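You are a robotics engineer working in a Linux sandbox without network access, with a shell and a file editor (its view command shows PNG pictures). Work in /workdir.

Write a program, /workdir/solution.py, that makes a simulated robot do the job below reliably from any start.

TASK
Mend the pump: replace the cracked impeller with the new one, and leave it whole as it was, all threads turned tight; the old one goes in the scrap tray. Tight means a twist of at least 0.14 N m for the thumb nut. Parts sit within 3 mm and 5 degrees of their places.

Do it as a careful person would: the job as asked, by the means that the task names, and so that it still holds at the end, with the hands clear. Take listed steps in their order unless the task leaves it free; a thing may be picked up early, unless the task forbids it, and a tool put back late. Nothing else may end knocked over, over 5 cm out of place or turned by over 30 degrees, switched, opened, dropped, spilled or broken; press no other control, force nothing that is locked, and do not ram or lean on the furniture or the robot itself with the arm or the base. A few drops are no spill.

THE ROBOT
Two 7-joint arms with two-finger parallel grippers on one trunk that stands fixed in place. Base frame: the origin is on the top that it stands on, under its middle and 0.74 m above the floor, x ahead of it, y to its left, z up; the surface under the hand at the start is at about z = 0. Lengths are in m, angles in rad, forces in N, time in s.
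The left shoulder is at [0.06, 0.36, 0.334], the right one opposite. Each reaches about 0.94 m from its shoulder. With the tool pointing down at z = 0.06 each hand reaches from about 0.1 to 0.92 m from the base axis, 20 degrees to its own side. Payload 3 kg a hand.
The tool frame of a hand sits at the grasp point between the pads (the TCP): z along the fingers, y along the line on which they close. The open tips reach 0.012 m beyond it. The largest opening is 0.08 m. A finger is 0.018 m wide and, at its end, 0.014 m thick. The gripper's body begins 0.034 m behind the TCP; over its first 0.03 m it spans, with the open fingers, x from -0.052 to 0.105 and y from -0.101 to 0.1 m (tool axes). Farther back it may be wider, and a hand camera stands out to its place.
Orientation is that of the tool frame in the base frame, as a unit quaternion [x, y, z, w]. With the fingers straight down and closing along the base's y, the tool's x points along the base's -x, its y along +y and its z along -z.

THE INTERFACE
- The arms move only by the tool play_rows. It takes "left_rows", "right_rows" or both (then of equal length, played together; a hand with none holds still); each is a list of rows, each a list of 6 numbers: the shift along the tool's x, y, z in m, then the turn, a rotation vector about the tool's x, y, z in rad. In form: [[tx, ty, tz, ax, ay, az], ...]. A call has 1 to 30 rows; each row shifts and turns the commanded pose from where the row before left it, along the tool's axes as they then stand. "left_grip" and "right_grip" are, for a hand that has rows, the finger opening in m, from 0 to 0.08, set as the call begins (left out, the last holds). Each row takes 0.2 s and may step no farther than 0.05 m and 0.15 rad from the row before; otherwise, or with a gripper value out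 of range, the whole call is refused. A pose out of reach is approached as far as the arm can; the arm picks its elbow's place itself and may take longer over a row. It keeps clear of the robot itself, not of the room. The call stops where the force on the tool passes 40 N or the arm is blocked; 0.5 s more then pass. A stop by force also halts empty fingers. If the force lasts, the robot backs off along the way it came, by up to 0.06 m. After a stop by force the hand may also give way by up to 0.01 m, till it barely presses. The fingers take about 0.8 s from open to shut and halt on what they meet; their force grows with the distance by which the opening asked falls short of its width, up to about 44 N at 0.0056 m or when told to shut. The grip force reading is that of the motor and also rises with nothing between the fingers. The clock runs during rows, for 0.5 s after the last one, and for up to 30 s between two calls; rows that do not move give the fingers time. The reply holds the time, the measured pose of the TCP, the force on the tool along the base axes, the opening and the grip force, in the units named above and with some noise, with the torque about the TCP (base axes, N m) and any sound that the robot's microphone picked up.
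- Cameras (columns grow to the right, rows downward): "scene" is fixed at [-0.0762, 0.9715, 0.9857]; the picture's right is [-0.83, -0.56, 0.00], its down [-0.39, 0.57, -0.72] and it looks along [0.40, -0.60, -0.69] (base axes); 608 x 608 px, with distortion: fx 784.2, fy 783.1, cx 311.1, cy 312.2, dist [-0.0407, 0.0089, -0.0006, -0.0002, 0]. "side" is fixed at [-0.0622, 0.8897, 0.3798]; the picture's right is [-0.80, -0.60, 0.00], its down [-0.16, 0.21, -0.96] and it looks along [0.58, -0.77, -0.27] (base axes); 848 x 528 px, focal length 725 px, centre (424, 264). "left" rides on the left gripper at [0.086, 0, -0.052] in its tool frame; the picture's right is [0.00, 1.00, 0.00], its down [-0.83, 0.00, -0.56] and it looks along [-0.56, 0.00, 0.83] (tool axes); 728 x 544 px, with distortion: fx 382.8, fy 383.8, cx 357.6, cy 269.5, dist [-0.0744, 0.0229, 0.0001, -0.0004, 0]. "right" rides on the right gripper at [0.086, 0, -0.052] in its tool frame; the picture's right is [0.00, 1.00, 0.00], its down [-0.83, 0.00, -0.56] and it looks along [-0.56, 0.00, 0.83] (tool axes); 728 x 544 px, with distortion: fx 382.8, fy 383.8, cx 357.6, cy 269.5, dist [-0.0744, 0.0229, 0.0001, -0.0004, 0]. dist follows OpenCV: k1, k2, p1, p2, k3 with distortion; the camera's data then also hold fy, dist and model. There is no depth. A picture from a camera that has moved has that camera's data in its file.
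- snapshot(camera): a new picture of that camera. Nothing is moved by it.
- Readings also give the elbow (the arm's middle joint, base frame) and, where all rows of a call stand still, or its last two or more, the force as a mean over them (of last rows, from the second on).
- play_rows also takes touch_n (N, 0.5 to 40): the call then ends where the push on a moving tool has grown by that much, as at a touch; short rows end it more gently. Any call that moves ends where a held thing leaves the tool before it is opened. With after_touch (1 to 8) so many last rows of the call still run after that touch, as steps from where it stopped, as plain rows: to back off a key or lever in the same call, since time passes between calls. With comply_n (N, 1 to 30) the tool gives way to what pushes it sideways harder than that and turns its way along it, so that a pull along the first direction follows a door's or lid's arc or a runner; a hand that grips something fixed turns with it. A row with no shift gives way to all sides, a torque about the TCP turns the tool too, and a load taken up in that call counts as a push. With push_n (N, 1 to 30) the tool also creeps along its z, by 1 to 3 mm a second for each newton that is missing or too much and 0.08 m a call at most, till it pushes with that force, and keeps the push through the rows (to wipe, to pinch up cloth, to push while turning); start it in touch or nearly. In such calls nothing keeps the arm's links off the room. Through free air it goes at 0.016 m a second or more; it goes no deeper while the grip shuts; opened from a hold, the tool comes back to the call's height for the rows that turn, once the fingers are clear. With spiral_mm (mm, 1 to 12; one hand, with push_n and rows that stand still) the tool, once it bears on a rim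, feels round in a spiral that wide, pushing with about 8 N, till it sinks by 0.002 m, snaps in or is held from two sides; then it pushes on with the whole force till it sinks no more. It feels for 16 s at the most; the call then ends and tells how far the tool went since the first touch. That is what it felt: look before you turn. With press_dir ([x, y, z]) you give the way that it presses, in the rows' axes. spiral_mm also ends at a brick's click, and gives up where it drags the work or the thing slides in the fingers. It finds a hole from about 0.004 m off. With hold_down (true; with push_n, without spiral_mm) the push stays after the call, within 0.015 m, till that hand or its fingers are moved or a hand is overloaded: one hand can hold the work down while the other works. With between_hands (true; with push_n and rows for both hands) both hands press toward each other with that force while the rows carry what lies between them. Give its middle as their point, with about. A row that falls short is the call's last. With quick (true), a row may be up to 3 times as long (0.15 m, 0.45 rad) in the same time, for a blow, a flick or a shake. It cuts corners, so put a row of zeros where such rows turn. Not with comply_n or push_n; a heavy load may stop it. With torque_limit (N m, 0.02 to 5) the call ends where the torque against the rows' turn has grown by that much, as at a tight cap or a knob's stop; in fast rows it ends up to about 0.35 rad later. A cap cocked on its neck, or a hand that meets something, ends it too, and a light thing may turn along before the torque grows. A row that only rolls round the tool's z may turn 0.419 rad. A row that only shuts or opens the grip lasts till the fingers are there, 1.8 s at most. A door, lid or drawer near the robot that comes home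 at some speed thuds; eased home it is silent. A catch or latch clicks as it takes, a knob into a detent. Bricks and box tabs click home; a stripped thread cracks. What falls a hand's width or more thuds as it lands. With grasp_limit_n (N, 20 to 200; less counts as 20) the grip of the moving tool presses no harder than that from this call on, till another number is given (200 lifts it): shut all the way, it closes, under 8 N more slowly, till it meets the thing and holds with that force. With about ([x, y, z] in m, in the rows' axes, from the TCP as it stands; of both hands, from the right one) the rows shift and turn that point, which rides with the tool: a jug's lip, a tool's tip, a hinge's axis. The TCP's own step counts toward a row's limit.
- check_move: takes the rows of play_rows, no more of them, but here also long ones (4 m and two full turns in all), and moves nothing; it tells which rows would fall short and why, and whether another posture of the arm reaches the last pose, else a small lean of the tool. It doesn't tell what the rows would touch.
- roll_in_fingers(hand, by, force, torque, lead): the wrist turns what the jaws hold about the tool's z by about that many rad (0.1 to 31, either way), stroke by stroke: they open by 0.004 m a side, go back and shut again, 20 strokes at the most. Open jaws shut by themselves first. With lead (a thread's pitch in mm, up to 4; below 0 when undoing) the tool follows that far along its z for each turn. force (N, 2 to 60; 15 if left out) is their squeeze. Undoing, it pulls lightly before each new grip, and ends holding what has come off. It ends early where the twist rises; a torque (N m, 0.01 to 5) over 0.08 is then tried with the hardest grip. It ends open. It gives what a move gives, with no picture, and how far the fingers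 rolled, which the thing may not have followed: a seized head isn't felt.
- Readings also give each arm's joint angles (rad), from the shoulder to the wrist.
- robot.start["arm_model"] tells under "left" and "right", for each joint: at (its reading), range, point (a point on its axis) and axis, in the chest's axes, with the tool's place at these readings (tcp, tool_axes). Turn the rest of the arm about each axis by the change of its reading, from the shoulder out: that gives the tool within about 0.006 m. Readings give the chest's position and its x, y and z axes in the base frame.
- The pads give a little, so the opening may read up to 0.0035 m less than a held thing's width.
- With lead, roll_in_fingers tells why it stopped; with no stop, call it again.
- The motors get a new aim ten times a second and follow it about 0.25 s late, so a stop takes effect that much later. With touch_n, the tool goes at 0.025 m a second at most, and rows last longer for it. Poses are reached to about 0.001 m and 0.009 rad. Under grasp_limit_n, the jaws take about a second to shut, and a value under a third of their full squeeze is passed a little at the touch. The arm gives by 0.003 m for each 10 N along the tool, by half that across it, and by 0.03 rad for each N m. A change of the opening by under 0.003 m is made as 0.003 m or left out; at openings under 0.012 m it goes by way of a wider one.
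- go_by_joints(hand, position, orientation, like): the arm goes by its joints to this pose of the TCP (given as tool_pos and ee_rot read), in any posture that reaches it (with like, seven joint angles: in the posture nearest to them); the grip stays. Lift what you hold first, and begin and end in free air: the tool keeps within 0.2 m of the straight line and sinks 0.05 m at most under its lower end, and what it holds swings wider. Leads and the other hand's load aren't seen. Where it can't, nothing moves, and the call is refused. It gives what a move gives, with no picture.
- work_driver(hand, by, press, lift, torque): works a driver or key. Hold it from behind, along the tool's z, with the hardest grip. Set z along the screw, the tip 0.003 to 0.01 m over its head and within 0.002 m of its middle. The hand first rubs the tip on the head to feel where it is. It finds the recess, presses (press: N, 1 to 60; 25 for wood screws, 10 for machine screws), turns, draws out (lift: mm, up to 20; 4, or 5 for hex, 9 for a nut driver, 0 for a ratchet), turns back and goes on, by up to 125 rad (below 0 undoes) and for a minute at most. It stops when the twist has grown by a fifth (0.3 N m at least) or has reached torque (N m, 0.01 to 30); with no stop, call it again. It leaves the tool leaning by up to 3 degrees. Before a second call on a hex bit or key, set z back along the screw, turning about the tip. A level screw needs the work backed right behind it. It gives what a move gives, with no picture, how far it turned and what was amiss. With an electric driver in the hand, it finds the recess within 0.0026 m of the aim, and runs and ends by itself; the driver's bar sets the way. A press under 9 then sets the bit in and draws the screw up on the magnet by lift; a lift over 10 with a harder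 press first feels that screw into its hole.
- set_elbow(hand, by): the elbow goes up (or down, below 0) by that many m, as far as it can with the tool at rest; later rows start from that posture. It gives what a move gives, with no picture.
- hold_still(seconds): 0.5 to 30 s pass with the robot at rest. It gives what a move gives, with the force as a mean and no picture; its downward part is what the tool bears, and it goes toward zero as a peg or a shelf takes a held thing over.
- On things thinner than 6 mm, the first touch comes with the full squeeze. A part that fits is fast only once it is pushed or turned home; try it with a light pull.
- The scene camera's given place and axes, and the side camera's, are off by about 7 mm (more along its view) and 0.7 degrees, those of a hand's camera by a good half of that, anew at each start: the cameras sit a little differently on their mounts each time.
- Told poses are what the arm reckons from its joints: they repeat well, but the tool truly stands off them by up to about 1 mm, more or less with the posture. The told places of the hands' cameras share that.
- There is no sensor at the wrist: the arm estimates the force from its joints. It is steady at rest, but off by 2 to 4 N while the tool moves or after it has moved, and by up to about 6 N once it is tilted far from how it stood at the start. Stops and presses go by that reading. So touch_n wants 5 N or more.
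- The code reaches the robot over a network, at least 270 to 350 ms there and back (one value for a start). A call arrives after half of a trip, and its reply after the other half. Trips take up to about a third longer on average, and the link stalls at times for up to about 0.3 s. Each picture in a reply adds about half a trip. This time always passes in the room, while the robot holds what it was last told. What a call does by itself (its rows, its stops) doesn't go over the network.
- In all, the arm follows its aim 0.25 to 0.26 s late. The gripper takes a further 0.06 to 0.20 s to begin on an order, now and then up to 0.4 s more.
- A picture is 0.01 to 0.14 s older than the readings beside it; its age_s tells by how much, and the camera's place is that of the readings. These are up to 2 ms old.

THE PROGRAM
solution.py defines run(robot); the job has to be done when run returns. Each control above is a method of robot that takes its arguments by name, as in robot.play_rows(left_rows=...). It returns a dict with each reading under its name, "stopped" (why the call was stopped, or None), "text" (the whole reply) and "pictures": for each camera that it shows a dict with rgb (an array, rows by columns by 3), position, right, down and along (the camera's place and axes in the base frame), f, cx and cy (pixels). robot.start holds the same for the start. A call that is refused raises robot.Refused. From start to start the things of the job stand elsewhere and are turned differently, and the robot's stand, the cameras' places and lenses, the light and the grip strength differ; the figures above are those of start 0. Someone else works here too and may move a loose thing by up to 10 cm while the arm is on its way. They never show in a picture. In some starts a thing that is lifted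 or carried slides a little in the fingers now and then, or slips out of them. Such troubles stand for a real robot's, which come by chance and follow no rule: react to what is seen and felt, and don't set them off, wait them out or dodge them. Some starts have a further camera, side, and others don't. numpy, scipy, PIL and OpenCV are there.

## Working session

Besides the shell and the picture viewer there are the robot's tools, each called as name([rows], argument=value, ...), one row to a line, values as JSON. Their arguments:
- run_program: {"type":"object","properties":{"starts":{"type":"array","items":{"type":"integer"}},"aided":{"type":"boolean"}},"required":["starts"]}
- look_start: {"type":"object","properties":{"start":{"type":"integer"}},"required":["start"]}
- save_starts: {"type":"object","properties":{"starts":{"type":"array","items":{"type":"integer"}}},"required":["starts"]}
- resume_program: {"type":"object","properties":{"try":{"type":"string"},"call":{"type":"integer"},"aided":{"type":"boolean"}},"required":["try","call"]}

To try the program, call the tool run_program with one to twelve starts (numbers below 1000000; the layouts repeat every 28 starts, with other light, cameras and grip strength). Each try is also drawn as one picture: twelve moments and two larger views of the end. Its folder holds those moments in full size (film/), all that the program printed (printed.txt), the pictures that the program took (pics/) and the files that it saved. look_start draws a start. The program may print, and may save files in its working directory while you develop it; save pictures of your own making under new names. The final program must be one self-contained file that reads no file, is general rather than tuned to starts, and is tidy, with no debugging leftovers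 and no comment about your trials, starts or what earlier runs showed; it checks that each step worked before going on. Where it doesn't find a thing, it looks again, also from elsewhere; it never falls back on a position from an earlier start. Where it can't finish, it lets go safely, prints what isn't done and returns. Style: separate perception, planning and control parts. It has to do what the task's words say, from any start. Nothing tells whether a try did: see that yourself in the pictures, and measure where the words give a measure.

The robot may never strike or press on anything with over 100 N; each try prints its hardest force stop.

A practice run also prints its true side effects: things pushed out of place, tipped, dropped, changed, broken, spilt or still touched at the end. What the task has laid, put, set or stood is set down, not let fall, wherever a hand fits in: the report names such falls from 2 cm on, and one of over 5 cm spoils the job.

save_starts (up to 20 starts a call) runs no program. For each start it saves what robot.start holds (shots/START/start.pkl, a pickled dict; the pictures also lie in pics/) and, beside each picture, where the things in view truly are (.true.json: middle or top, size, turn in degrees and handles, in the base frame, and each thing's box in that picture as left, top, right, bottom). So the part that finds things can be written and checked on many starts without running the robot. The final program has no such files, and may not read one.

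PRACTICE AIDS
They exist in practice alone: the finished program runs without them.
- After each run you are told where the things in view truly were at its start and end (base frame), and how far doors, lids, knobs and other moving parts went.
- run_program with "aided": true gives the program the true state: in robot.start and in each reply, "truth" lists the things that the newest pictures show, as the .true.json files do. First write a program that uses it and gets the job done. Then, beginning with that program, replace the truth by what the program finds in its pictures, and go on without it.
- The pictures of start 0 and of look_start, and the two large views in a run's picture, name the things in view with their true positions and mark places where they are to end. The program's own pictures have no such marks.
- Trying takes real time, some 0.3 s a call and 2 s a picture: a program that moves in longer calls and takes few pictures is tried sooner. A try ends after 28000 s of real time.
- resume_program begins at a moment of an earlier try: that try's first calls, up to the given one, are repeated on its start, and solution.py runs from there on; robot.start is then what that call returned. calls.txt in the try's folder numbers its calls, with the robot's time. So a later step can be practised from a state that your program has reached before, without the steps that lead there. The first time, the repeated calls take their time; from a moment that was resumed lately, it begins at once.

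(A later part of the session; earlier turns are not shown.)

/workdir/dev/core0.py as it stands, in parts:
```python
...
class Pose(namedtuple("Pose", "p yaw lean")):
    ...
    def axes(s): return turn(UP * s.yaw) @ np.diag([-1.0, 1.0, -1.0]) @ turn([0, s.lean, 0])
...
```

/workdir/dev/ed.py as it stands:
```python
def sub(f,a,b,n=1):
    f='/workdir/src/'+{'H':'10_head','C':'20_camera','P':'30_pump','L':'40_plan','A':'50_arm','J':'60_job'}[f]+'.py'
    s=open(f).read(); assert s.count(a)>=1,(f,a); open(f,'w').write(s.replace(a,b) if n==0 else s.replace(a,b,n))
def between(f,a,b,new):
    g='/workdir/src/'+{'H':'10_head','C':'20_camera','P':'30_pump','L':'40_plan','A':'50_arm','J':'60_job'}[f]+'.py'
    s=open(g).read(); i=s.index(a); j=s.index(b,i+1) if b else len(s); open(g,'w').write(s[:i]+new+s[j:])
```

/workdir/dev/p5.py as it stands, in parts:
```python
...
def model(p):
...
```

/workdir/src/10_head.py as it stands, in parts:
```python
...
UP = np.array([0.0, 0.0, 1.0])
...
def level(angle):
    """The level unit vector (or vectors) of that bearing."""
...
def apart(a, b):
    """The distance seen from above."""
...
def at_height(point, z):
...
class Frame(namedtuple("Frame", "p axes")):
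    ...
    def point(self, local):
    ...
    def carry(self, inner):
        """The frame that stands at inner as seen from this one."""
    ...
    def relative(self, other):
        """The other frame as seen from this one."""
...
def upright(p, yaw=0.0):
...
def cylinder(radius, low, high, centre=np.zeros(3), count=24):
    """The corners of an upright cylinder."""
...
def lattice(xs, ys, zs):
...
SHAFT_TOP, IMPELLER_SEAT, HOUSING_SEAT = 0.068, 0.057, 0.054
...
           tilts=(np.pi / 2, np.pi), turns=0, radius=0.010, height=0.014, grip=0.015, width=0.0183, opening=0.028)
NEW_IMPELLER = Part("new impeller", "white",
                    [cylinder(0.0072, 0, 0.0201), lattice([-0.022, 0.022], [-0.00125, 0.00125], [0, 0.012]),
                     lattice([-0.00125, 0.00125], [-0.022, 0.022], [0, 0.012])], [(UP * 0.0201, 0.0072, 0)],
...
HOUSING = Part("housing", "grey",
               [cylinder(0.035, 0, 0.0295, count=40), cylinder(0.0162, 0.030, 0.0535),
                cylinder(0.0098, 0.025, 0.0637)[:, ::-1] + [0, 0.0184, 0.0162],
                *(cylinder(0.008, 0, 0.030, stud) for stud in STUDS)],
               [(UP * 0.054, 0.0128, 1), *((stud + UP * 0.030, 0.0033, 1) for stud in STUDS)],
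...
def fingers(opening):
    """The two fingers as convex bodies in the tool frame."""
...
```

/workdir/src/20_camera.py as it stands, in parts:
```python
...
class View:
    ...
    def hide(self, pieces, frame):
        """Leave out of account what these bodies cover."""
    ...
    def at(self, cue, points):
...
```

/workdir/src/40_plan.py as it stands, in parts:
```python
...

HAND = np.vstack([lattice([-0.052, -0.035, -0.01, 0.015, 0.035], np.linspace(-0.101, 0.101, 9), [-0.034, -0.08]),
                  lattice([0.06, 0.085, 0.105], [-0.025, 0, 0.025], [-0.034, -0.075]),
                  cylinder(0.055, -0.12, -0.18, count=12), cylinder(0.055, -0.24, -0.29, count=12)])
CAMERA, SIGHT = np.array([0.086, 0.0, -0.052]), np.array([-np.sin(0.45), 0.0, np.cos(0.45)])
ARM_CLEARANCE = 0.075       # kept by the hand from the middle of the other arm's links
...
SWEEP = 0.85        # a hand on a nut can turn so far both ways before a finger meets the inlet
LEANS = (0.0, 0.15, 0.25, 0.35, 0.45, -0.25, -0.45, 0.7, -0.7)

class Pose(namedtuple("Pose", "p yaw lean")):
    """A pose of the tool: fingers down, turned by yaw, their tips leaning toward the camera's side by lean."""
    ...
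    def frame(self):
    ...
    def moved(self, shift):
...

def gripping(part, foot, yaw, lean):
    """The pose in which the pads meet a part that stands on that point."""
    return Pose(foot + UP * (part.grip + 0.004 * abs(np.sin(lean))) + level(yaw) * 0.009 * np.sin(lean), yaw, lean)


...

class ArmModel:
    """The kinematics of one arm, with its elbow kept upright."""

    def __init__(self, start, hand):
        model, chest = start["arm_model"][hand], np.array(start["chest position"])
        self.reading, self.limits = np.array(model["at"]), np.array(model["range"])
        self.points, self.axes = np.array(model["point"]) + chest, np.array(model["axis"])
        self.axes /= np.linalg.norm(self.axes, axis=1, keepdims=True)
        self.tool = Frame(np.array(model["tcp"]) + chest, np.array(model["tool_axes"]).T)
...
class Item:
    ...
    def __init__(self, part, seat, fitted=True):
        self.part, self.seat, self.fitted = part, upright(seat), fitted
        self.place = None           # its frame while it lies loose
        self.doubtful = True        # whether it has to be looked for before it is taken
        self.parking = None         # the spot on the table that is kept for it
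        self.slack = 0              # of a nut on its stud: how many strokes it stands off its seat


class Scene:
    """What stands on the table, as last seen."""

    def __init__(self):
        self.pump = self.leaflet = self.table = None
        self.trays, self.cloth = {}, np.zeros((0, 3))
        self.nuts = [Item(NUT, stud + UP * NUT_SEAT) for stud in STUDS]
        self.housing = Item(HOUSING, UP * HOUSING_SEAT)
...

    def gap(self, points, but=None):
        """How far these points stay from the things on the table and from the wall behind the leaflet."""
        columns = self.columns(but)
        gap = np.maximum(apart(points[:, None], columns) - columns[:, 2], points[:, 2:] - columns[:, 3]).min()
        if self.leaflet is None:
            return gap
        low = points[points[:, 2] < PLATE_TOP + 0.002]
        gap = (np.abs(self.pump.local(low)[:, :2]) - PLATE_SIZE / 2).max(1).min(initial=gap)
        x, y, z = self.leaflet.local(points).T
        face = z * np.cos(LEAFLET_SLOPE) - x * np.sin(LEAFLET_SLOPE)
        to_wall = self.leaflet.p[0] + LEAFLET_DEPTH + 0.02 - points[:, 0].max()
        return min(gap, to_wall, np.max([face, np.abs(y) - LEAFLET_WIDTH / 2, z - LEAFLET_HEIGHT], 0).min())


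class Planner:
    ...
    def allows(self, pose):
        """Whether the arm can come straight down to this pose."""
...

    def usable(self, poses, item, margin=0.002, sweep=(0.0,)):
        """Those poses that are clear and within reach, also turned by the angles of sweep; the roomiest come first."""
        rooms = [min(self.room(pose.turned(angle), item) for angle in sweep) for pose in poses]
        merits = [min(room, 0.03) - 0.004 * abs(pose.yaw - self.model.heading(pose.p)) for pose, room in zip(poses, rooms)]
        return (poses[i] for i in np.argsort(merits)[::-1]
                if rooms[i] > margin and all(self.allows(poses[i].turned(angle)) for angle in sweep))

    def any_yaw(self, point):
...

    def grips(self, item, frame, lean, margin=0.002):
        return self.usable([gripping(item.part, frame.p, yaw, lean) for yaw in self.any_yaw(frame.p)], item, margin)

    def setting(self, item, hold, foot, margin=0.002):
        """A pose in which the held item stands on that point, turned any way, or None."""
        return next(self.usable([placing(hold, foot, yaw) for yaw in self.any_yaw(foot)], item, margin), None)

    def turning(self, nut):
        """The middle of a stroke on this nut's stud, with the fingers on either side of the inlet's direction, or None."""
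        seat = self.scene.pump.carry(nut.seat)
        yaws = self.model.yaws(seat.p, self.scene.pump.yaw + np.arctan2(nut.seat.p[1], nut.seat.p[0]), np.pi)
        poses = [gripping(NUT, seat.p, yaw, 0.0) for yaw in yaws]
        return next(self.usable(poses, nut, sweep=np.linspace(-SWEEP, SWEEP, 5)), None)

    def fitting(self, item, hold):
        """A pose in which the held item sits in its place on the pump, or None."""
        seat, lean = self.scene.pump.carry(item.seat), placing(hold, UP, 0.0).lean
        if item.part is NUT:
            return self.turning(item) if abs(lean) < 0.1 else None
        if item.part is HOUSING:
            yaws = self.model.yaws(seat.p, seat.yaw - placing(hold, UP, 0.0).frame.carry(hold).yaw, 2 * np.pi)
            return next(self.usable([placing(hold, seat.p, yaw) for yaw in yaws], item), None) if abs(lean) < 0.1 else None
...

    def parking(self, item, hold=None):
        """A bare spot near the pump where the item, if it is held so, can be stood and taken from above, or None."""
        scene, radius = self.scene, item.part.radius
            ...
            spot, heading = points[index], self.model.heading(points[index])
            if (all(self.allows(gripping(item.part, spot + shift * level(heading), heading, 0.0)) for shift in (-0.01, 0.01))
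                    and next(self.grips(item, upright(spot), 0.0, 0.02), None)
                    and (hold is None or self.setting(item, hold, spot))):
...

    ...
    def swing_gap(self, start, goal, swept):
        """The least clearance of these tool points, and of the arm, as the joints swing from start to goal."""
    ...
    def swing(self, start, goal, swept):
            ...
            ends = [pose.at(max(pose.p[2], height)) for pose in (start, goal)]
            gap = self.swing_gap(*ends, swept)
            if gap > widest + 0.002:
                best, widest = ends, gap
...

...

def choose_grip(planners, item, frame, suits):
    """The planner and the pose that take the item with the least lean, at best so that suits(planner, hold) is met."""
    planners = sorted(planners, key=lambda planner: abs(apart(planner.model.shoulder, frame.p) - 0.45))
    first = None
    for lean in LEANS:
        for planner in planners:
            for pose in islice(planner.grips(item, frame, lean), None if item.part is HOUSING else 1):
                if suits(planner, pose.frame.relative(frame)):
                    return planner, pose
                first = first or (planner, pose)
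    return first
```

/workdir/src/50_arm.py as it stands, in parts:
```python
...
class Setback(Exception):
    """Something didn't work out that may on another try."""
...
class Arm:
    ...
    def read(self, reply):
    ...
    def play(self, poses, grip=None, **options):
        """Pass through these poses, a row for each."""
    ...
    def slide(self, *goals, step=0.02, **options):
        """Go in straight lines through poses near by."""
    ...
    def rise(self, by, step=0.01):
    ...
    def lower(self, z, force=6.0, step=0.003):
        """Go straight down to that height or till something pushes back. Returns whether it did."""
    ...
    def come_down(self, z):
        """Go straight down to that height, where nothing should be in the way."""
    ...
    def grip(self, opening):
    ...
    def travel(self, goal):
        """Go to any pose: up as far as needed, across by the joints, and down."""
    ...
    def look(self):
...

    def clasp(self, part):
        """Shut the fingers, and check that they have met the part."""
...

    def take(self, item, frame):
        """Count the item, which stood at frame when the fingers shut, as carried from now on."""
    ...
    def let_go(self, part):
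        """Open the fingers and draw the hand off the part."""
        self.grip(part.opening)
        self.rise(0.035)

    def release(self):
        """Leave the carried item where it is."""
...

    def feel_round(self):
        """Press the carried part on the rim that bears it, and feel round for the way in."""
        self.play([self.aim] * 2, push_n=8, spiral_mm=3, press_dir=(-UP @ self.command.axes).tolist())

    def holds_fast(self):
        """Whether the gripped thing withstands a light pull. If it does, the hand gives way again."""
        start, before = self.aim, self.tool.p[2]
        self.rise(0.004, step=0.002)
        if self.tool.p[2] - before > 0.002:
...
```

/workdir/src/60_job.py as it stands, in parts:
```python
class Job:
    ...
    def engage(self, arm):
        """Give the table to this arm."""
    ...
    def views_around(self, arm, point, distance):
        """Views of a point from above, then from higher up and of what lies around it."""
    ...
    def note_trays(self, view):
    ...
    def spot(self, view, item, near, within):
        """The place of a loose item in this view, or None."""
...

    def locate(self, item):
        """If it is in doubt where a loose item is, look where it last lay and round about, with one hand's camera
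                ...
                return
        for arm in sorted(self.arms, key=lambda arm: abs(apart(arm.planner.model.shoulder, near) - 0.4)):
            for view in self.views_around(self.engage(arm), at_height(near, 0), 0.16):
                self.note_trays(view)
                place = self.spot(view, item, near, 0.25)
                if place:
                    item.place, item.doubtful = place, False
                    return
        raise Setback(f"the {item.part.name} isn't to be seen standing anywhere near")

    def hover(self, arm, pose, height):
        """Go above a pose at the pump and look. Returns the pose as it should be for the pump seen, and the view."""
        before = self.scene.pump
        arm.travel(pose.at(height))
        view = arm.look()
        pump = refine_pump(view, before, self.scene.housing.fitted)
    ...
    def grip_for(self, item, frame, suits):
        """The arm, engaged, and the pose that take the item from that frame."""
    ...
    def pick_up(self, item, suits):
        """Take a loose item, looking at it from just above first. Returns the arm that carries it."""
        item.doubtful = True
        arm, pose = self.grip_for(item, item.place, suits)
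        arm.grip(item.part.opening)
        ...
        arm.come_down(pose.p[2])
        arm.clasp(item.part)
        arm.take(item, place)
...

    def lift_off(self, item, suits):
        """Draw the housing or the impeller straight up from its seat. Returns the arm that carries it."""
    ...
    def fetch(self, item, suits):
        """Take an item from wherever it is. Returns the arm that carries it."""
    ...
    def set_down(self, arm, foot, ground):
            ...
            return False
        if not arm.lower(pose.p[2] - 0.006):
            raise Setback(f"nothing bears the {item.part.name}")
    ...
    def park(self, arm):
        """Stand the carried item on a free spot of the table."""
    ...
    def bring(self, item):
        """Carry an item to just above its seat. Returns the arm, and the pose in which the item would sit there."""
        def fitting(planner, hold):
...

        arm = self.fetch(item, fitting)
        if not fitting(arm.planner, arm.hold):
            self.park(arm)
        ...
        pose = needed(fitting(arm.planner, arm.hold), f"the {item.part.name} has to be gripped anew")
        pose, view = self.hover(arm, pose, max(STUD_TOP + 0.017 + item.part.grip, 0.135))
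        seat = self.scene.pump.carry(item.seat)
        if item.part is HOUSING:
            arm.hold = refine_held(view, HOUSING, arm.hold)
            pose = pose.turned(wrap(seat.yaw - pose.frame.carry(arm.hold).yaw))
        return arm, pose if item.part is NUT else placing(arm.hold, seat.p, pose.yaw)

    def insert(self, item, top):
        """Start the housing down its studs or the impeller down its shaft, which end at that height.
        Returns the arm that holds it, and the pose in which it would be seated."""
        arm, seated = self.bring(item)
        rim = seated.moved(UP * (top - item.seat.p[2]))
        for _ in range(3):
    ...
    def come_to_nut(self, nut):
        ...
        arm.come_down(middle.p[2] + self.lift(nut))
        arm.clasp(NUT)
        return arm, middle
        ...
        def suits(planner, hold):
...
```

```bash
cd /workdir; python - <<'E'
exec(open('/workdir/dev/ed.py').read())
between('L','HAND = np.vstack','CAMERA, SIGHT','''HAND = np.vstack([*(lattice([x], np.linspace(-0.101, 0.101, 9), [z, -0.08]) for x, z in
                    ((-0.052, -0.045), (-0.035, -0.034), (-0.01, -0.034), (0.015, -0.034), (0.035, -0.034))),
                  *(lattice([x], [-0.025, 0, 0.025], [z, -0.075]) for x, z in
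                    ((0.06, -0.034), (0.085, -0.04), (0.105, -0.054))),
                  cylinder(0.055, -0.12, -0.18, count=12), cylinder(0.055, -0.24, -0.29, count=12)])
''')
sub('L','LEANS = (0.0, 0.15, 0.25, 0.35, 0.45, -0.25, -0.45, 0.7, -0.7)','''LEANS = (0.0, 0.15, 0.25, 0.35, 0.45, -0.25, -0.45, 0.7, -0.55, 0.85)       # at which the hand clears the table
TIPPED = 0.7        # a part that is tilted further lies on its side or head''')
between('L','def gripping(','class ArmModel','''def gripping(part, frame, yaw, lean):
    """The pose in which the pads meet a part: by its head if it stands, by its middle if it lies tipped."""
    if frame.tilt < TIPPED:
        head = frame.point(UP * part.grip)
        return Pose(head + UP * 0.004 * abs(np.sin(lean)) + level(yaw) * 0.009 * np.sin(lean), yaw, lean)
    pose = Pose(frame.point(UP * part.height / 2) + UP * 0.0025, yaw, lean)
    return pose.moved(pose.frame.axes @ [0.005 * lean, 0, -0.006])


def righting(hold):
    """The lean that sets a part upright which is held so, as seen from the tool."""
    return np.arctan2(hold.axes[0, 2], -hold.axes[2, 2])


def shortfall(hold):
    """How far from upright a part that is held so stays at the utmost lean."""
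    return max(righting(hold) - max(LEANS), min(LEANS) - righting(hold), 0.0)


def placing(hold, foot, yaw):
    """The pose in which a part that is held so has its foot on that point, as nearly upright as may be."""
    pose = Pose(foot, yaw, np.clip(righting(hold), min(LEANS), max(LEANS)))
    return pose.moved(-pose.frame.axes @ hold.p)


''')
sub('L','''        self.slack = 0              # of a nut on its stud: how many strokes it stands off its seat
''','''        self.slack = 0              # of a nut on its stud: how many strokes it stands off its seat

    @property
    def tipped(self):
        return self.place is not None and self.place.tilt > TIPPED

    @property
    def opening(self):
        return 2 * self.part.radius + 0.01 if self.tipped else self.part.opening
''')
between('L','    def gap(self, points, but=None):\n        to_arm','    def usable','''    def to_arm(self, points):
        return np.linalg.norm(points[:, None] - self.other.reshape(-1, 3), axis=2).min() - ARM_CLEARANCE

    def gap(self, points, but=None):
        return min(self.scene.gap(points, but), self.to_arm(points))

    def room(self, pose, item):
        """The tool's clearance as it holds the item there. Within the pump only the hand counts, not the fingers."""
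        within = apart(pose.p, self.scene.pump.p) < 0.056 and pose.p[2] > SHAFT_TOP
        points = HAND if within else np.vstack([HAND, *fingers(item.opening)])
        points = pose.frame.point(points)
        return self.gap(np.vstack([points, points + UP * max(0.16 - pose.p[2], 0)]), item)

''')
between('L','    def grips(self','    def turning','''    def grips(self, item, frame, lean, margin=0.002):
        """Poses that take an item. One that lies on its side is taken across its axis."""
        across = self.model.yaws(frame.p, np.arctan2(frame.axes[1, 2], frame.axes[0, 2]), np.pi)
        yaws = across if np.sin(frame.tilt) > np.sin(TIPPED) - 0.1 else self.any_yaw(frame.p)
        return self.usable([gripping(item.part, frame, yaw, lean) for yaw in yaws], item, margin)

    def setting(self, item, hold, foot, margin=0.002):
        """A pose in which the held item, or else the fingers, just meet the ground at that point, or None."""
        corners = np.vstack([*map(hold.point, item.part.pieces), *fingers(item.part.width)])
        lift = -placing(hold, UP * 0, 0.0).frame.point(corners)[:, 2].min()
        return next(self.usable([placing(hold, foot + UP * lift, yaw) for yaw in self.any_yaw(foot)], item, margin), None)

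''')
sub('L','gripping(NUT, seat.p, yaw, 0.0)','gripping(NUT, seat, yaw, 0.0)')
between('L','        seat, lean = self.scene.pump.carry(item.seat), placing','    def parking','''        seat = self.scene.pump.carry(item.seat)
        if np.pi - hold.tilt > (0.2 if item.part is NEW_IMPELLER else 0.03):
            return None
        if item.part is NUT:
            return self.turning(item)
        if item.part is HOUSING:
            yaws = self.model.yaws(seat.p, seat.yaw - placing(hold, UP, 0.0).frame.carry(hold).yaw, 2 * np.pi)
            return next(self.usable([placing(hold, seat.p, yaw) for yaw in yaws], item), None)
        return self.setting(item, hold, seat.p)

''')
sub('L','''            if (all(self.allows(gripping(item.part, spot + shift * level(heading), heading, 0.0)) for shift in (-0.01, 0.01))
''','''            above = gripping(item.part, upright(spot), heading, 0.0)
            if (all(self.allows(above.moved(shift * level(heading))) for shift in (-0.01, 0.01))
''')
sub('L','''            gap = self.swing_gap(*ends, swept)
''','''            if min(self.to_arm(end.frame.point(swept)) for end in ends) < -0.005:
                break
            gap = self.swing_gap(*ends, swept)
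''')
between('L','def choose_grip',None,'''def choose_grip(planners, item, frame, suits):
    """The planner and the pose that take the item with the least lean so that suits(planner, hold) is met; failing that,
    those that let it be set down most nearly upright."""
    planners = sorted(planners, key=lambda planner: abs(apart(planner.model.shoulder, frame.p) - 0.45))
    makeshifts = []
    for lean in LEANS:
        for planner in planners:
            for pose in islice(planner.grips(item, frame, lean), None if item.part is HOUSING or item.tipped else 1):
                if suits(planner, pose.frame.relative(frame)):
                    return planner, pose
                makeshifts.append((planner, pose))
    return min(makeshifts, key=lambda grip: round(shortfall(grip[1].frame.relative(frame)), 1), default=None)
''')
# control
between('A','    def clasp(self','    def take','''    def clasp(self, item):
        """Shut the fingers, and check that they have met the item."""
        self.grip(0.0)
        if not item.part.width - 0.003 < self.opening < (item.opening if item.tipped else item.part.width + 0.003):
            raise Setback(f"the fingers didn't meet the {item.part.name}")

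''')
sub('A','''        self.grip(part.opening)
        self.rise(0.035)''','''        self.grip(max(part.opening, self.opening + 0.01))
        self.rise(0.035)''')
between('A','    def feel_round','    def holds_fast','''    def feel_round(self):
        """Press the carried part on the rim that bears it, and feel round for the way in."""
        start = self.tool.p
        self.play([self.aim] * 2, push_n=8, spiral_mm=3, press_dir=(-UP @ self.command.axes).tolist())
        if apart(self.tool.p, start) > 0.005:
            raise Setback(f"the {self.item.part.name} has slid off its place")

''')
between('J','        for arm in sorted(self.arms, key=lambda arm: abs(apart(arm.planner.model.shoulder, near)','    def hover','''        for arm in sorted(self.arms, key=lambda arm: abs(apart(arm.planner.model.shoulder, near) - 0.4)):
            for view in self.views_around(self.engage(arm), at_height(near, 0), 0.16):
                self.note_trays(view)
                for _ in range(3):
                    glimpse = self.spot(view, item, near, 0.25)
                    if glimpse is None:
                        break
                    closer = next(self.views_around(arm, at_height(glimpse.p, 0), 0.12), view)
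                    if self.sight(closer, item, glimpse.p):
                        return
                    view.hide(item.part.pieces, glimpse)
        raise Setback(f"the {item.part.name} isn't to be seen anywhere near")

''')
sub('J','''    def locate(self, item):''','''    def sight(self, view, item, near):
        """Note the place of a loose item if this view shows it close to that point. Returns whether it does."""
        place = self.spot(view, item, near, 0.03)
        item.place, item.doubtful = place or item.place, place is None
        return place is not None

    def locate(self, item):''')
between('J','        item.doubtful = True\n        arm, pose = self.grip_for','    def lift_off','''        item.doubtful, before = True, item.place
        arm, pose = self.grip_for(item, before, suits)
        arm.grip(item.opening)
        arm.travel(pose.moved(UP * 0.04))
        seen = self.sight(arm.look(), item, before.p)
        shift = item.place.point(UP * item.part.height / 2) - before.point(UP * item.part.height / 2)
        if not seen or np.linalg.norm(shift) > 0.008 or item.place.axes[:, 2] @ before.axes[:, 2] < np.cos(0.25):
            raise Setback(f"the {item.part.name} has been moved")
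        pose, item.doubtful = gripping(item.part, item.place, pose.yaw, pose.lean), True
        arm.slide(pose.at(arm.aim.p[2]))
        arm.come_down(pose.p[2])
        arm.clasp(item)
        arm.take(item, item.place)
        arm.rise(0.03)
        return arm

''')
sub('J','arm.clasp(item.part)','arm.clasp(item)')
sub('J','arm.clasp(NUT)','arm.clasp(nut)')
between('J','        if not arm.lower(pose.p[2] - 0.006):','    def park','''        if abs(righting(arm.hold)) > TIPPED + 0.05:
            arm.come_down(pose.p[2] + 0.002)
        elif not arm.lower(pose.p[2] - 0.012):
            raise Setback(f"nothing bears the {item.part.name}")
        arm.release()
        self.sight(arm.look(), item, foot)
        return True

''')
between('J','''        arm = self.fetch(item, fitting)
        if not fitting''','''        pose, view = self.hover(arm, pose, max(''','''        for _ in range(6):
            arm = self.fetch(item, fitting)
            pose = fitting(arm.planner, arm.hold)
            if pose:
                break
            self.park(arm)
        else:
            raise Setback(f"no grip on the {item.part.name} lets it be fitted")
''')
sub('J','''"""Carry an item to just above its seat. Returns''','''"""Carry an item to just above its seat; if it can't be fitted as it was taken, set it down as nearly upright as
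        may be and take it anew. Returns''')
E
cat /tmp/d2.txt
```

```text
109 890 278
```

```bash
cd /workdir; cat /tmp/d2.txt | tail -40; ps aux | grep python | head; wc -l src/*
```

```text
109 890 278
agent     7658  0.0  0.0   4320  2660 ?        S    00:21   0:00 grep python
  129 src/10_head.py
  265 src/20_camera.py
  223 src/30_pump.py
  365 src/40_plan.py
  173 src/50_arm.py
  446 src/60_job.py
 1601 total
```

```bash
cd /workdir; cat src/10_head.py src/20_camera.py
```

```text
"""Mend the drain pump: open it, swap the cracked impeller for the new one, and close it tight."""
from collections import namedtuple
from functools import partial
from itertools import islice

import cv2
import numpy as np
from scipy.spatial.transform import Rotation

# ======================================================================================================================
# Geometry
# ======================================================================================================================

UP = np.array([0.0, 0.0, 1.0])


def wrap(angle, period=2 * np.pi):
    return (angle + period / 2) % period - period / 2


def level(angle):
    """The level unit vector (or vectors) of that bearing."""
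    return np.stack([np.cos(angle), np.sin(angle), np.zeros_like(angle, dtype=float)], -1)


def rotation(vector):
    return cv2.Rodrigues(np.asarray(vector, float))[0]


def rotation_vector(matrix):
    return cv2.Rodrigues(matrix)[0].ravel()


def apart(a, b):
    """The distance seen from above."""
    return np.linalg.norm(np.asarray(a)[..., :2] - np.asarray(b)[..., :2], axis=-1)


def at_height(point, z):
    return np.array([point[0], point[1], z])


class Frame(namedtuple("Frame", "p axes")):
    """A place with an orientation. A thing's frame lies in the middle of its foot, with z up along its axis."""

    @property
    def yaw(self):
        return np.arctan2(self.axes[1, 0] - self.axes[0, 1], self.axes[0, 0] + self.axes[1, 1])

    @property
    def tilt(self):
        return np.arccos(np.clip(self.axes[2, 2], -1, 1))

    def point(self, local):
        return self.p + np.asarray(local, float) @ self.axes.T

    def local(self, point):
        return (point - self.p) @ self.axes

    def carry(self, inner):
        """The frame that stands at inner as seen from this one."""
        return Frame(self.point(inner.p), self.axes @ inner.axes)

    def relative(self, other):
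        """The other frame as seen from this one."""
        return Frame(self.local(other.p), self.axes.T @ other.axes)

    def nudged(self, values, basis):
        """Shifted along the axes of basis and turned about them."""
        return basis.carry(Frame(values[:3], rotation(values[3:6]))).carry(basis.relative(self))


def upright(p, yaw=0.0):
    return Frame(np.array(p, float), rotation(UP * yaw))


def cylinder(radius, low, high, centre=np.zeros(3), count=24):
    """The corners of an upright cylinder."""
    rim = centre + radius * level(np.linspace(0, 2 * np.pi, count, endpoint=False))
    return np.vstack([rim + UP * low, rim + UP * high])


def lattice(xs, ys, zs):
    return np.stack(np.meshgrid(xs, ys, zs), -1).reshape(-1, 3).astype(float)


# ======================================================================================================================
# The things of the job (m, rad)
# ======================================================================================================================

PLATE_SIZE, PLATE_TOP = np.array([0.1904, 0.1403]), 0.0087
TRAY_SIZE, TRAY_FLOOR, TRAY_RIM = np.array([0.15, 0.12]), 0.004, 0.020
LEAFLET_WIDTH, LEAFLET_DEPTH, LEAFLET_HEIGHT, LEAFLET_SLOPE = 0.42, 0.193, 0.265, 1.0

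STUD_ANGLES = np.radians([90, 210, 330])            # from the outlet's direction
STUDS = 0.046 * level(STUD_ANGLES)
STUD_TOP, THREAD_TOP, NUT_SEAT, PITCH = 0.093, 0.090, 0.084, 0.001
SHAFT_TOP, IMPELLER_SEAT, HOUSING_SEAT = 0.068, 0.057, 0.054
TABLE_HUE = np.array([0.23, -0.27])                 # log(red / green), log(blue / green)
TIGHT = 0.14                                        # N m

# pieces: convex bodies. marks: circles on its upper side and its foot, as (middle, radius, sign of the step in
# brightness going outward). tilts: the angles at which it can lie when tipped. turns: how many ways round it looks the
# same (0 for any). grip: the TCP's height over its foot when it is held. width: what the fingers read then.
# opening: how far they open for it.
Part = namedtuple("Part", "name colour pieces marks tilts turns radius height grip width opening")

KNURL, COLLAR = cylinder(0.0096, 0.003, 0.014), cylinder(0.0075, 0, 0.003)
NUT = Part("thumb nut", "dark", [KNURL, COLLAR], [(UP * 0.014, 0.0032, 1), (UP * 0, 0.0032, 1), (UP * 0, 0.0075, -1)],
           tilts=(np.pi / 2, np.pi), turns=0, radius=0.010, height=0.014, grip=0.015, width=0.0183, opening=0.028)
NEW_IMPELLER = Part("new impeller", "white",
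                    [cylinder(0.0072, 0, 0.0201), lattice([-0.022, 0.022], [-0.00125, 0.00125], [0, 0.012]),
                     lattice([-0.00125, 0.00125], [-0.022, 0.022], [0, 0.012])], [(UP * 0.0201, 0.0072, 0)],
                    tilts=(np.pi / 2, 2.39, np.pi), turns=4, radius=0.022, height=0.021, grip=0.0252, width=0.0127, opening=0.026)
OLD_IMPELLER = NEW_IMPELLER._replace(name="cracked impeller", colour="tan")
HOUSING = Part("housing", "grey",
               [cylinder(0.035, 0, 0.0295, count=40), cylinder(0.0162, 0.030, 0.0535),
                cylinder(0.0098, 0.025, 0.0637)[:, ::-1] + [0, 0.0184, 0.0162],
                *(cylinder(0.008, 0, 0.030, stud) for stud in STUDS)],
               [(UP * 0.054, 0.0128, 1), *((stud + UP * 0.030, 0.0033, 1) for stud in STUDS)],
               tilts=(), turns=1, radius=0.068, height=0.054, grip=0.047, width=0.0314, opening=0.046)


def fingers(opening):
    """The two fingers as convex bodies in the tool frame."""
    tip = lattice([-0.009, 0.009], [0.0, 0.015], [-0.010, 0.011])
    stem = np.vstack([lattice([-0.010, 0.010], [0.007, 0.017], [-0.008]),
                      lattice([-0.014, 0.014], [0.020, 0.044], [-0.036])])
    return [(piece + [0, opening / 2, 0]) * [1, side, 1] for piece in (tip, stem) for side in (1, -1)]


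# ======================================================================================================================
# Perception
# ======================================================================================================================

class View:
    """One picture of a hand camera, with the geometry that ties it to the base frame."""

    def __init__(self, picture, tool, opening, mount=np.zeros(6), gains=np.ones(3)):
        u, _, vt = np.linalg.svd(np.array([picture["right"], picture["down"], picture["along"]], float).T)
        self.told = Frame(np.array(picture["position"], float), u @ vt)
        self.camera = self.told.nudged(mount, self.told)
        self.tool = tool
        self.focal = np.array([picture["f"], picture.get("fy", picture["f"])], float)
        self.centre = np.array([picture["cx"], picture["cy"]], float)
        self.distortion = np.array(picture.get("dist", np.zeros(5)), float)
        self.rgb = cv2.GaussianBlur(np.asarray(picture["rgb"], np.float32), (0, 0), 0.7)
        self.cues = colour_cues(self.rgb * gains.astype(np.float32))
        self.tones = tones_of(self.cues)
        self.cues["seen"] = np.ones(self.rgb.shape[:2], np.float32)
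        self.hide(fingers(opening), tool)

    def hide(self, pieces, frame):
        """Leave out of account what these bodies cover."""
        self.cues["seen"] *= 1 - cv2.dilate(self.draw(pieces, frame), np.ones((5, 5), np.uint8))

    def project(self, points):
        local = self.camera.local(points)
        x, y = np.moveaxis(local[..., :2] / np.maximum(local[..., 2:], 1e-3), -1, 0)
        beyond = np.maximum(np.hypot(x, y) / 1.4, 1.0)          # the lens model ends at the picture's corners
        x, y = x / beyond, y / beyond
        k1, k2, p1, p2, k3 = self.distortion
        r2 = x * x + y * y
        gain = 1 + r2 * (k1 + r2 * (k2 + r2 * k3))
        bent = np.stack([x * gain + 2 * p1 * x * y + p2 * (r2 + 2 * x * x),
                         y * gain + 2 * p2 * x * y + p1 * (r2 + 2 * y * y)], -1)
        return bent * beyond[..., None] * self.focal + self.centre

    def before_lens(self, corners):
        """Points that span what of a convex body lies in front of the camera."""
        depth = self.camera.local(corners)[:, 2:] - 0.01
        front = depth[:, 0] > 0
        shares = depth[front, None] / (depth[front, None] - depth[~front])
        cuts = corners[front, None] + shares * (corners[~front] - corners[front, None])
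        return np.vstack([corners[front], cuts.reshape(-1, 3)])

    def draw(self, pieces, frame):
        """The mask of the pixels that these bodies would cover."""
        mask = np.zeros(self.rgb.shape[:2], np.uint8)
        for corners in filter(len, (self.before_lens(frame.point(piece)) for piece in pieces)):
            cv2.fillConvexPoly(mask, cv2.convexHull(np.int32(self.project(corners) * 16)), 1, shift=4)
        return mask

    def sample(self, cue, pixels):
        """The cue's values at a two-dimensional array of pixels; zero outside the picture."""
        return sample(self.cues[cue], pixels)

    def at(self, cue, points):
        return self.sample(cue, self.project(points)[None])[0]


def sample(image, pixels):
    pixels = pixels.astype(np.float32)
    return cv2.remap(image, pixels[..., 0], pixels[..., 1], cv2.INTER_LINEAR)


def colour_gains(picture):
    """Channel gains that give the table, which fills most of an overview, its usual hue."""
    rgb = cv2.GaussianBlur(np.asarray(picture["rgb"], np.float32), (0, 0), 1.0)[::4, ::4].reshape(-1, 3) + 6
    hues = np.log(rgb[:, [0, 2]] / rgb[:, [1]])
    table = np.median(hues, 0)
    for share in (0.6, 0.5, 0.5, 0.4, 0.4, 0.4):
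        distances = np.linalg.norm(hues - table, axis=1)
        table = np.median(hues[distances <= np.quantile(distances, share)], 0)
    return np.exp(np.insert(TABLE_HUE - table, 1, 0.0))


def colour_cues(rgb):
    """Masks of the colours that matter, and the pictures in which edges are traced."""
    r, g, b = np.moveaxis(cv2.GaussianBlur(rgb, (0, 0), 0.8) + 6, 2, 0)
    red, blue = np.log(r / g), np.log(b / g)
    light = np.log(rgb.mean(2) + 12)
    wood = (red > 0.09) & (red < 0.42) & (blue < -0.10) & (blue > -0.55) & (red + blue < 0.14)
    grey = (red > -0.045) & (red < 0.13) & (blue > -0.2) & (blue < 0.12)
    usual = np.median(light[wood] if wood.any() else light)
    masks = {
        "wood": wood,
        "grey": grey,
        "dark": (np.abs(red) < 0.15) & (np.abs(blue) < 0.2) & (light < usual + 0.5) | (light < usual - 0.75),
        "pale": (np.abs(red) < 0.16) & (np.abs(blue) < 0.22) & (light > usual - 0.15),
        "white": (red > -0.08) & (red < 0.18) & (blue > -0.23) & (blue < 0.15) & (light > usual - 0.9),
        "tan": (red > 0.15) & (red < 0.6) & (blue < -0.36) & (red + blue < 0.1),
        "brass": (blue < -0.5) | (light > usual + 0.9),
        "teal": (red < -0.045) & (blue > -0.13) & (blue < 0.16),
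        "blue": (blue > 0.2) & (red < 0.0),
        "red": (red + blue > 0.24) & (red > 0.2),
        "yellow": (blue < -0.5) & (red + blue < -0.35),
    }
    cues = {name: np.float32(mask) for name, mask in masks.items()}
    cues.update(light=light, redness=red, blueness=blue, colour=np.log(rgb + 12),
                greenish=2 * (rgb[..., 1] - rgb[..., 0]) / (rgb[..., 1] + rgb[..., 0] + 24))
    return cues


TONES = 16 ** 3


def tones_of(cues):
    """For each pixel, the number of its class of brightness and hue."""
    grades = (cues["light"] - 2.5) / 0.2, (cues["redness"] - cues["blueness"]) / 0.12 + 8, \
        (cues["redness"] + cues["blueness"]) / 0.16 + 8.5
    return np.ravel_multi_index(np.int32(grades), (16, 16, 16), mode="clip")


# A piece of outline in a thing's own frame: points on it, its direction there, a direction that leads outward, the cue
# that steps there, the sign of that step going outward (0 for any change), and the colour that lies beyond, if known.
Edge = namedtuple("Edge", "points along outward cue sign beyond", defaults=[None])
Fit = namedtuple("Fit", "frame support")


def best_of(fits):
    return max(fits, key=lambda fit: fit.support)


def round_edge(centre, radius, sign):
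    angles = np.linspace(0, 2 * np.pi, int(np.clip(radius * 5000, 24, 64)), endpoint=False)
    return Edge(centre + radius * level(angles), level(angles + np.pi / 2), level(angles),
                "light" if sign else "colour", sign)


def normals_of(edge, frame, view):
    """An edge's pixels and its outward normals there."""
    pixels, along, outward = (view.project(frame.point(edge.points + 1e-3 * way))
                              for way in (0.0, edge.along, edge.outward))
    normals = (along - pixels)[:, ::-1] * [1, -1]
    normals *= np.sign((normals * (outward - pixels)).sum(1, keepdims=True))
    return pixels, normals / (np.linalg.norm(normals, axis=1, keepdims=True) + 1e-9)


def silhouette(pieces, frame, view):
    """The outline that these bodies together show to the camera."""
    rows = []
    for piece in pieces:
        hull = piece[cv2.convexHull(np.float32(view.project(frame.point(piece))), returnPoints=False)[:, 0]]
        for a, b in zip(hull, np.roll(hull, -1, 0)):
            length = np.linalg.norm(b - a)
            count = int(np.ceil(length / 0.002))
            for share in (np.arange(count) + 0.5) / count:
                point = a + (b - a) * share
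                rows.append([point, (b - a) / length, (point - piece.mean(0)) * 50])
    edge = Edge(*np.swapaxes(rows, 0, 1), "colour", 0)
    pixels, normals = normals_of(edge, frame, view)
    outer = sample(view.draw(pieces, frame), (pixels + 3 * normals)[None])[0] == 0
    return Edge(edge.points[outer], edge.along[outer], edge.outward[outer], "colour", 0)


def trace(edge, frame, view, reach):
    """Look for the step along each normal. Returns where it lies, the normals, which were found and which in sight."""
    pixels, normals = normals_of(edge, frame, view)
    offsets = np.arange(-reach - 1.0, reach + 1.01, 0.25)
    profile = view.sample(edge.cue, pixels[:, None] + normals[:, None] * offsets[:, None])
    step, offsets = profile[:, 6:] - profile[:, :-6], offsets[3:-3]
    step = step * edge.sign if edge.sign else np.sqrt((step ** 2).mean(2))
    peaks = (step[:, 1:-1] >= step[:, :-2]) & (step[:, 1:-1] > step[:, 2:])
    best = (step[:, 1:-1] * peaks * np.exp(-(offsets[1:-1] / reach) ** 2)).argmax(1) + 1
    rows = np.arange(len(best))
    before, peak, after = step[rows, best - 1], step[rows, best], step[rows, best + 1]
    shift = offsets[best] + 0.125 * (before - after) / np.minimum(before - 2 * peak + after, -1e-6)
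    in_sight = view.sample("seen", pixels[:, None] + normals[:, None] * [[-2], [2]]).min(1) > 0.99
    found = in_sight & peaks[rows, best - 1] & (peak > 0.04)
    pixels = pixels + normals * np.where(found, shift, 0)[:, None]
    found &= view.sample("seen", pixels[None])[0] > 0.99
    if edge.beyond:
        found &= view.sample(edge.beyond, (pixels + 4 * normals)[None])[0] > 0.5
    return pixels, normals, found, in_sight


def fit_values(views, outline, arrange, start, spread, reaches):
    """Fit values so that a thing's outline lies on the edges in the views; spread is how far from zero they may be.
    arrange(values, view) gives the thing's frame. Returns them and the share of the outline that the edges bear out."""
    values, support = np.array(start, float), 0.0
    for reach in reaches:
        traced = []
        for view in views:
            frame = arrange(values, view)
            parts = [(e.points, *trace(e, frame, view, reach)) for e in outline(frame, view) if len(e.points)]
            traced.append([np.concatenate(column) for column in zip(*parts)])

        def misses(trial):
            rows = []
            for each, (points, pixels, normals, found, _) in zip(views, traced):
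                placed = arrange(trial, each).point(points)
                rows.append(((each.project(placed) - pixels) * normals).sum(1)[found])
            return np.concatenate(rows)

        miss = misses(values)
        slopes = np.stack([(misses(values + nudge) - miss) / 1e-5 for nudge in np.eye(len(values)) * 1e-5], 1)
        change = np.zeros(len(values))
        for scale in np.array([1, 0.6, 0.4, 0.3, 0.3]) * reach:
            weighted = slopes.T / (1 + ((miss + slopes @ change) / scale) ** 2) ** 2 / 4
            change = np.linalg.solve(weighted @ slopes + np.diag(spread ** -2.0),
                                     -weighted @ miss - values / spread ** 2)
        values += change
        support = (np.abs(misses(values)) < 1.0).sum() / max(sum(t[4].sum() for t in traced), 30)
    return values, support


def fit_frame(views, outline, frame, spread, reaches, basis=None):
    """Fit a thing's frame; spread is how far off it may be along and about the axes of basis."""
    basis = basis or upright(frame.p)
    values, support = fit_values(views, outline, lambda v, view: frame.nudged(v, basis), np.zeros(6), spread, reaches)
    return Fit(frame.nudged(values, basis), support)


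class Grid:
    """A level map of the table, onto which views are laid."""

    def __init__(self, centre, half, cell):
        self.cell = cell
        xs, ys = (np.arange(c - half, c + half, cell) for c in centre[:2])
        self.points = np.stack([*np.meshgrid(xs, ys, indexing="ij"), np.zeros((len(xs), len(ys)))], -1)

    def lay(self, views, cues, height):
        """Maps of the cues in a level plane; each cell is taken from the nearest view that sees it."""
        maps, nearest = np.zeros((len(cues), *self.points.shape[:2]), np.float32), np.inf
        for view in views:
            pixels = view.project(self.points + UP * height)
            distance = np.where(view.sample("seen", pixels) > 0.99, apart(self.points, view.camera.p), np.inf)
            maps = np.where(distance < nearest, [view.sample(cue, pixels) for cue in cues], maps)
            nearest = np.minimum(nearest, distance)
        return maps

    def score(self, terms, half, yaw=0.0):
        """How well a pattern fits at each cell. A term is a map and a stencil, which is a function of x and y in the
        thing's frame; it scores the map's mean under the stencil."""
        span = np.arange(-int(half / self.cell), int(half / self.cell) + 1) * self.cell
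        x, y = np.meshgrid(span, span, indexing="ij")
        x, y = x * np.cos(yaw) + y * np.sin(yaw), y * np.cos(yaw) - x * np.sin(yaw)
        kernels = [np.float32(stencil(x, y)) for _, stencil in terms]
        return sum(cv2.filter2D(image, -1, kernel / kernel.sum(), borderType=cv2.BORDER_CONSTANT)
                   for (image, _), kernel in zip(terms, kernels))

    def match(self, terms, half, yaws, allowed):
        """The place where a pattern fits best, with its score."""
        scores = np.array([np.where(allowed, self.score(terms, half, yaw), -np.inf) for yaw in yaws])
        turn, *cell = np.unravel_index(scores.argmax(), scores.shape)
        return Fit(upright(self.points[tuple(cell)], yaws[turn]), float(scores.max()))


def band(size, inner, outer):
    """The stencil of a strip along a rectangle's border, from inner to outer (outward counts as positive)."""
    def stencil(x, y):
        outside = np.maximum(np.abs(x) - size[0] / 2, np.abs(y) - size[1] / 2)
        return (outside >= inner) & (outside <= outer)
    return stencil


def ring(inner, outer):
    return lambda x, y: (np.hypot(x, y) >= inner) & (np.hypot(x, y) <= outer)


def strip(near, far, inner, outer):
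    """The stencil from near to far along x, and from inner to outer on both sides of it."""
    return lambda x, y: (x >= near) & (x <= far) & (np.abs(y) >= inner) & (np.abs(y) <= outer)
```

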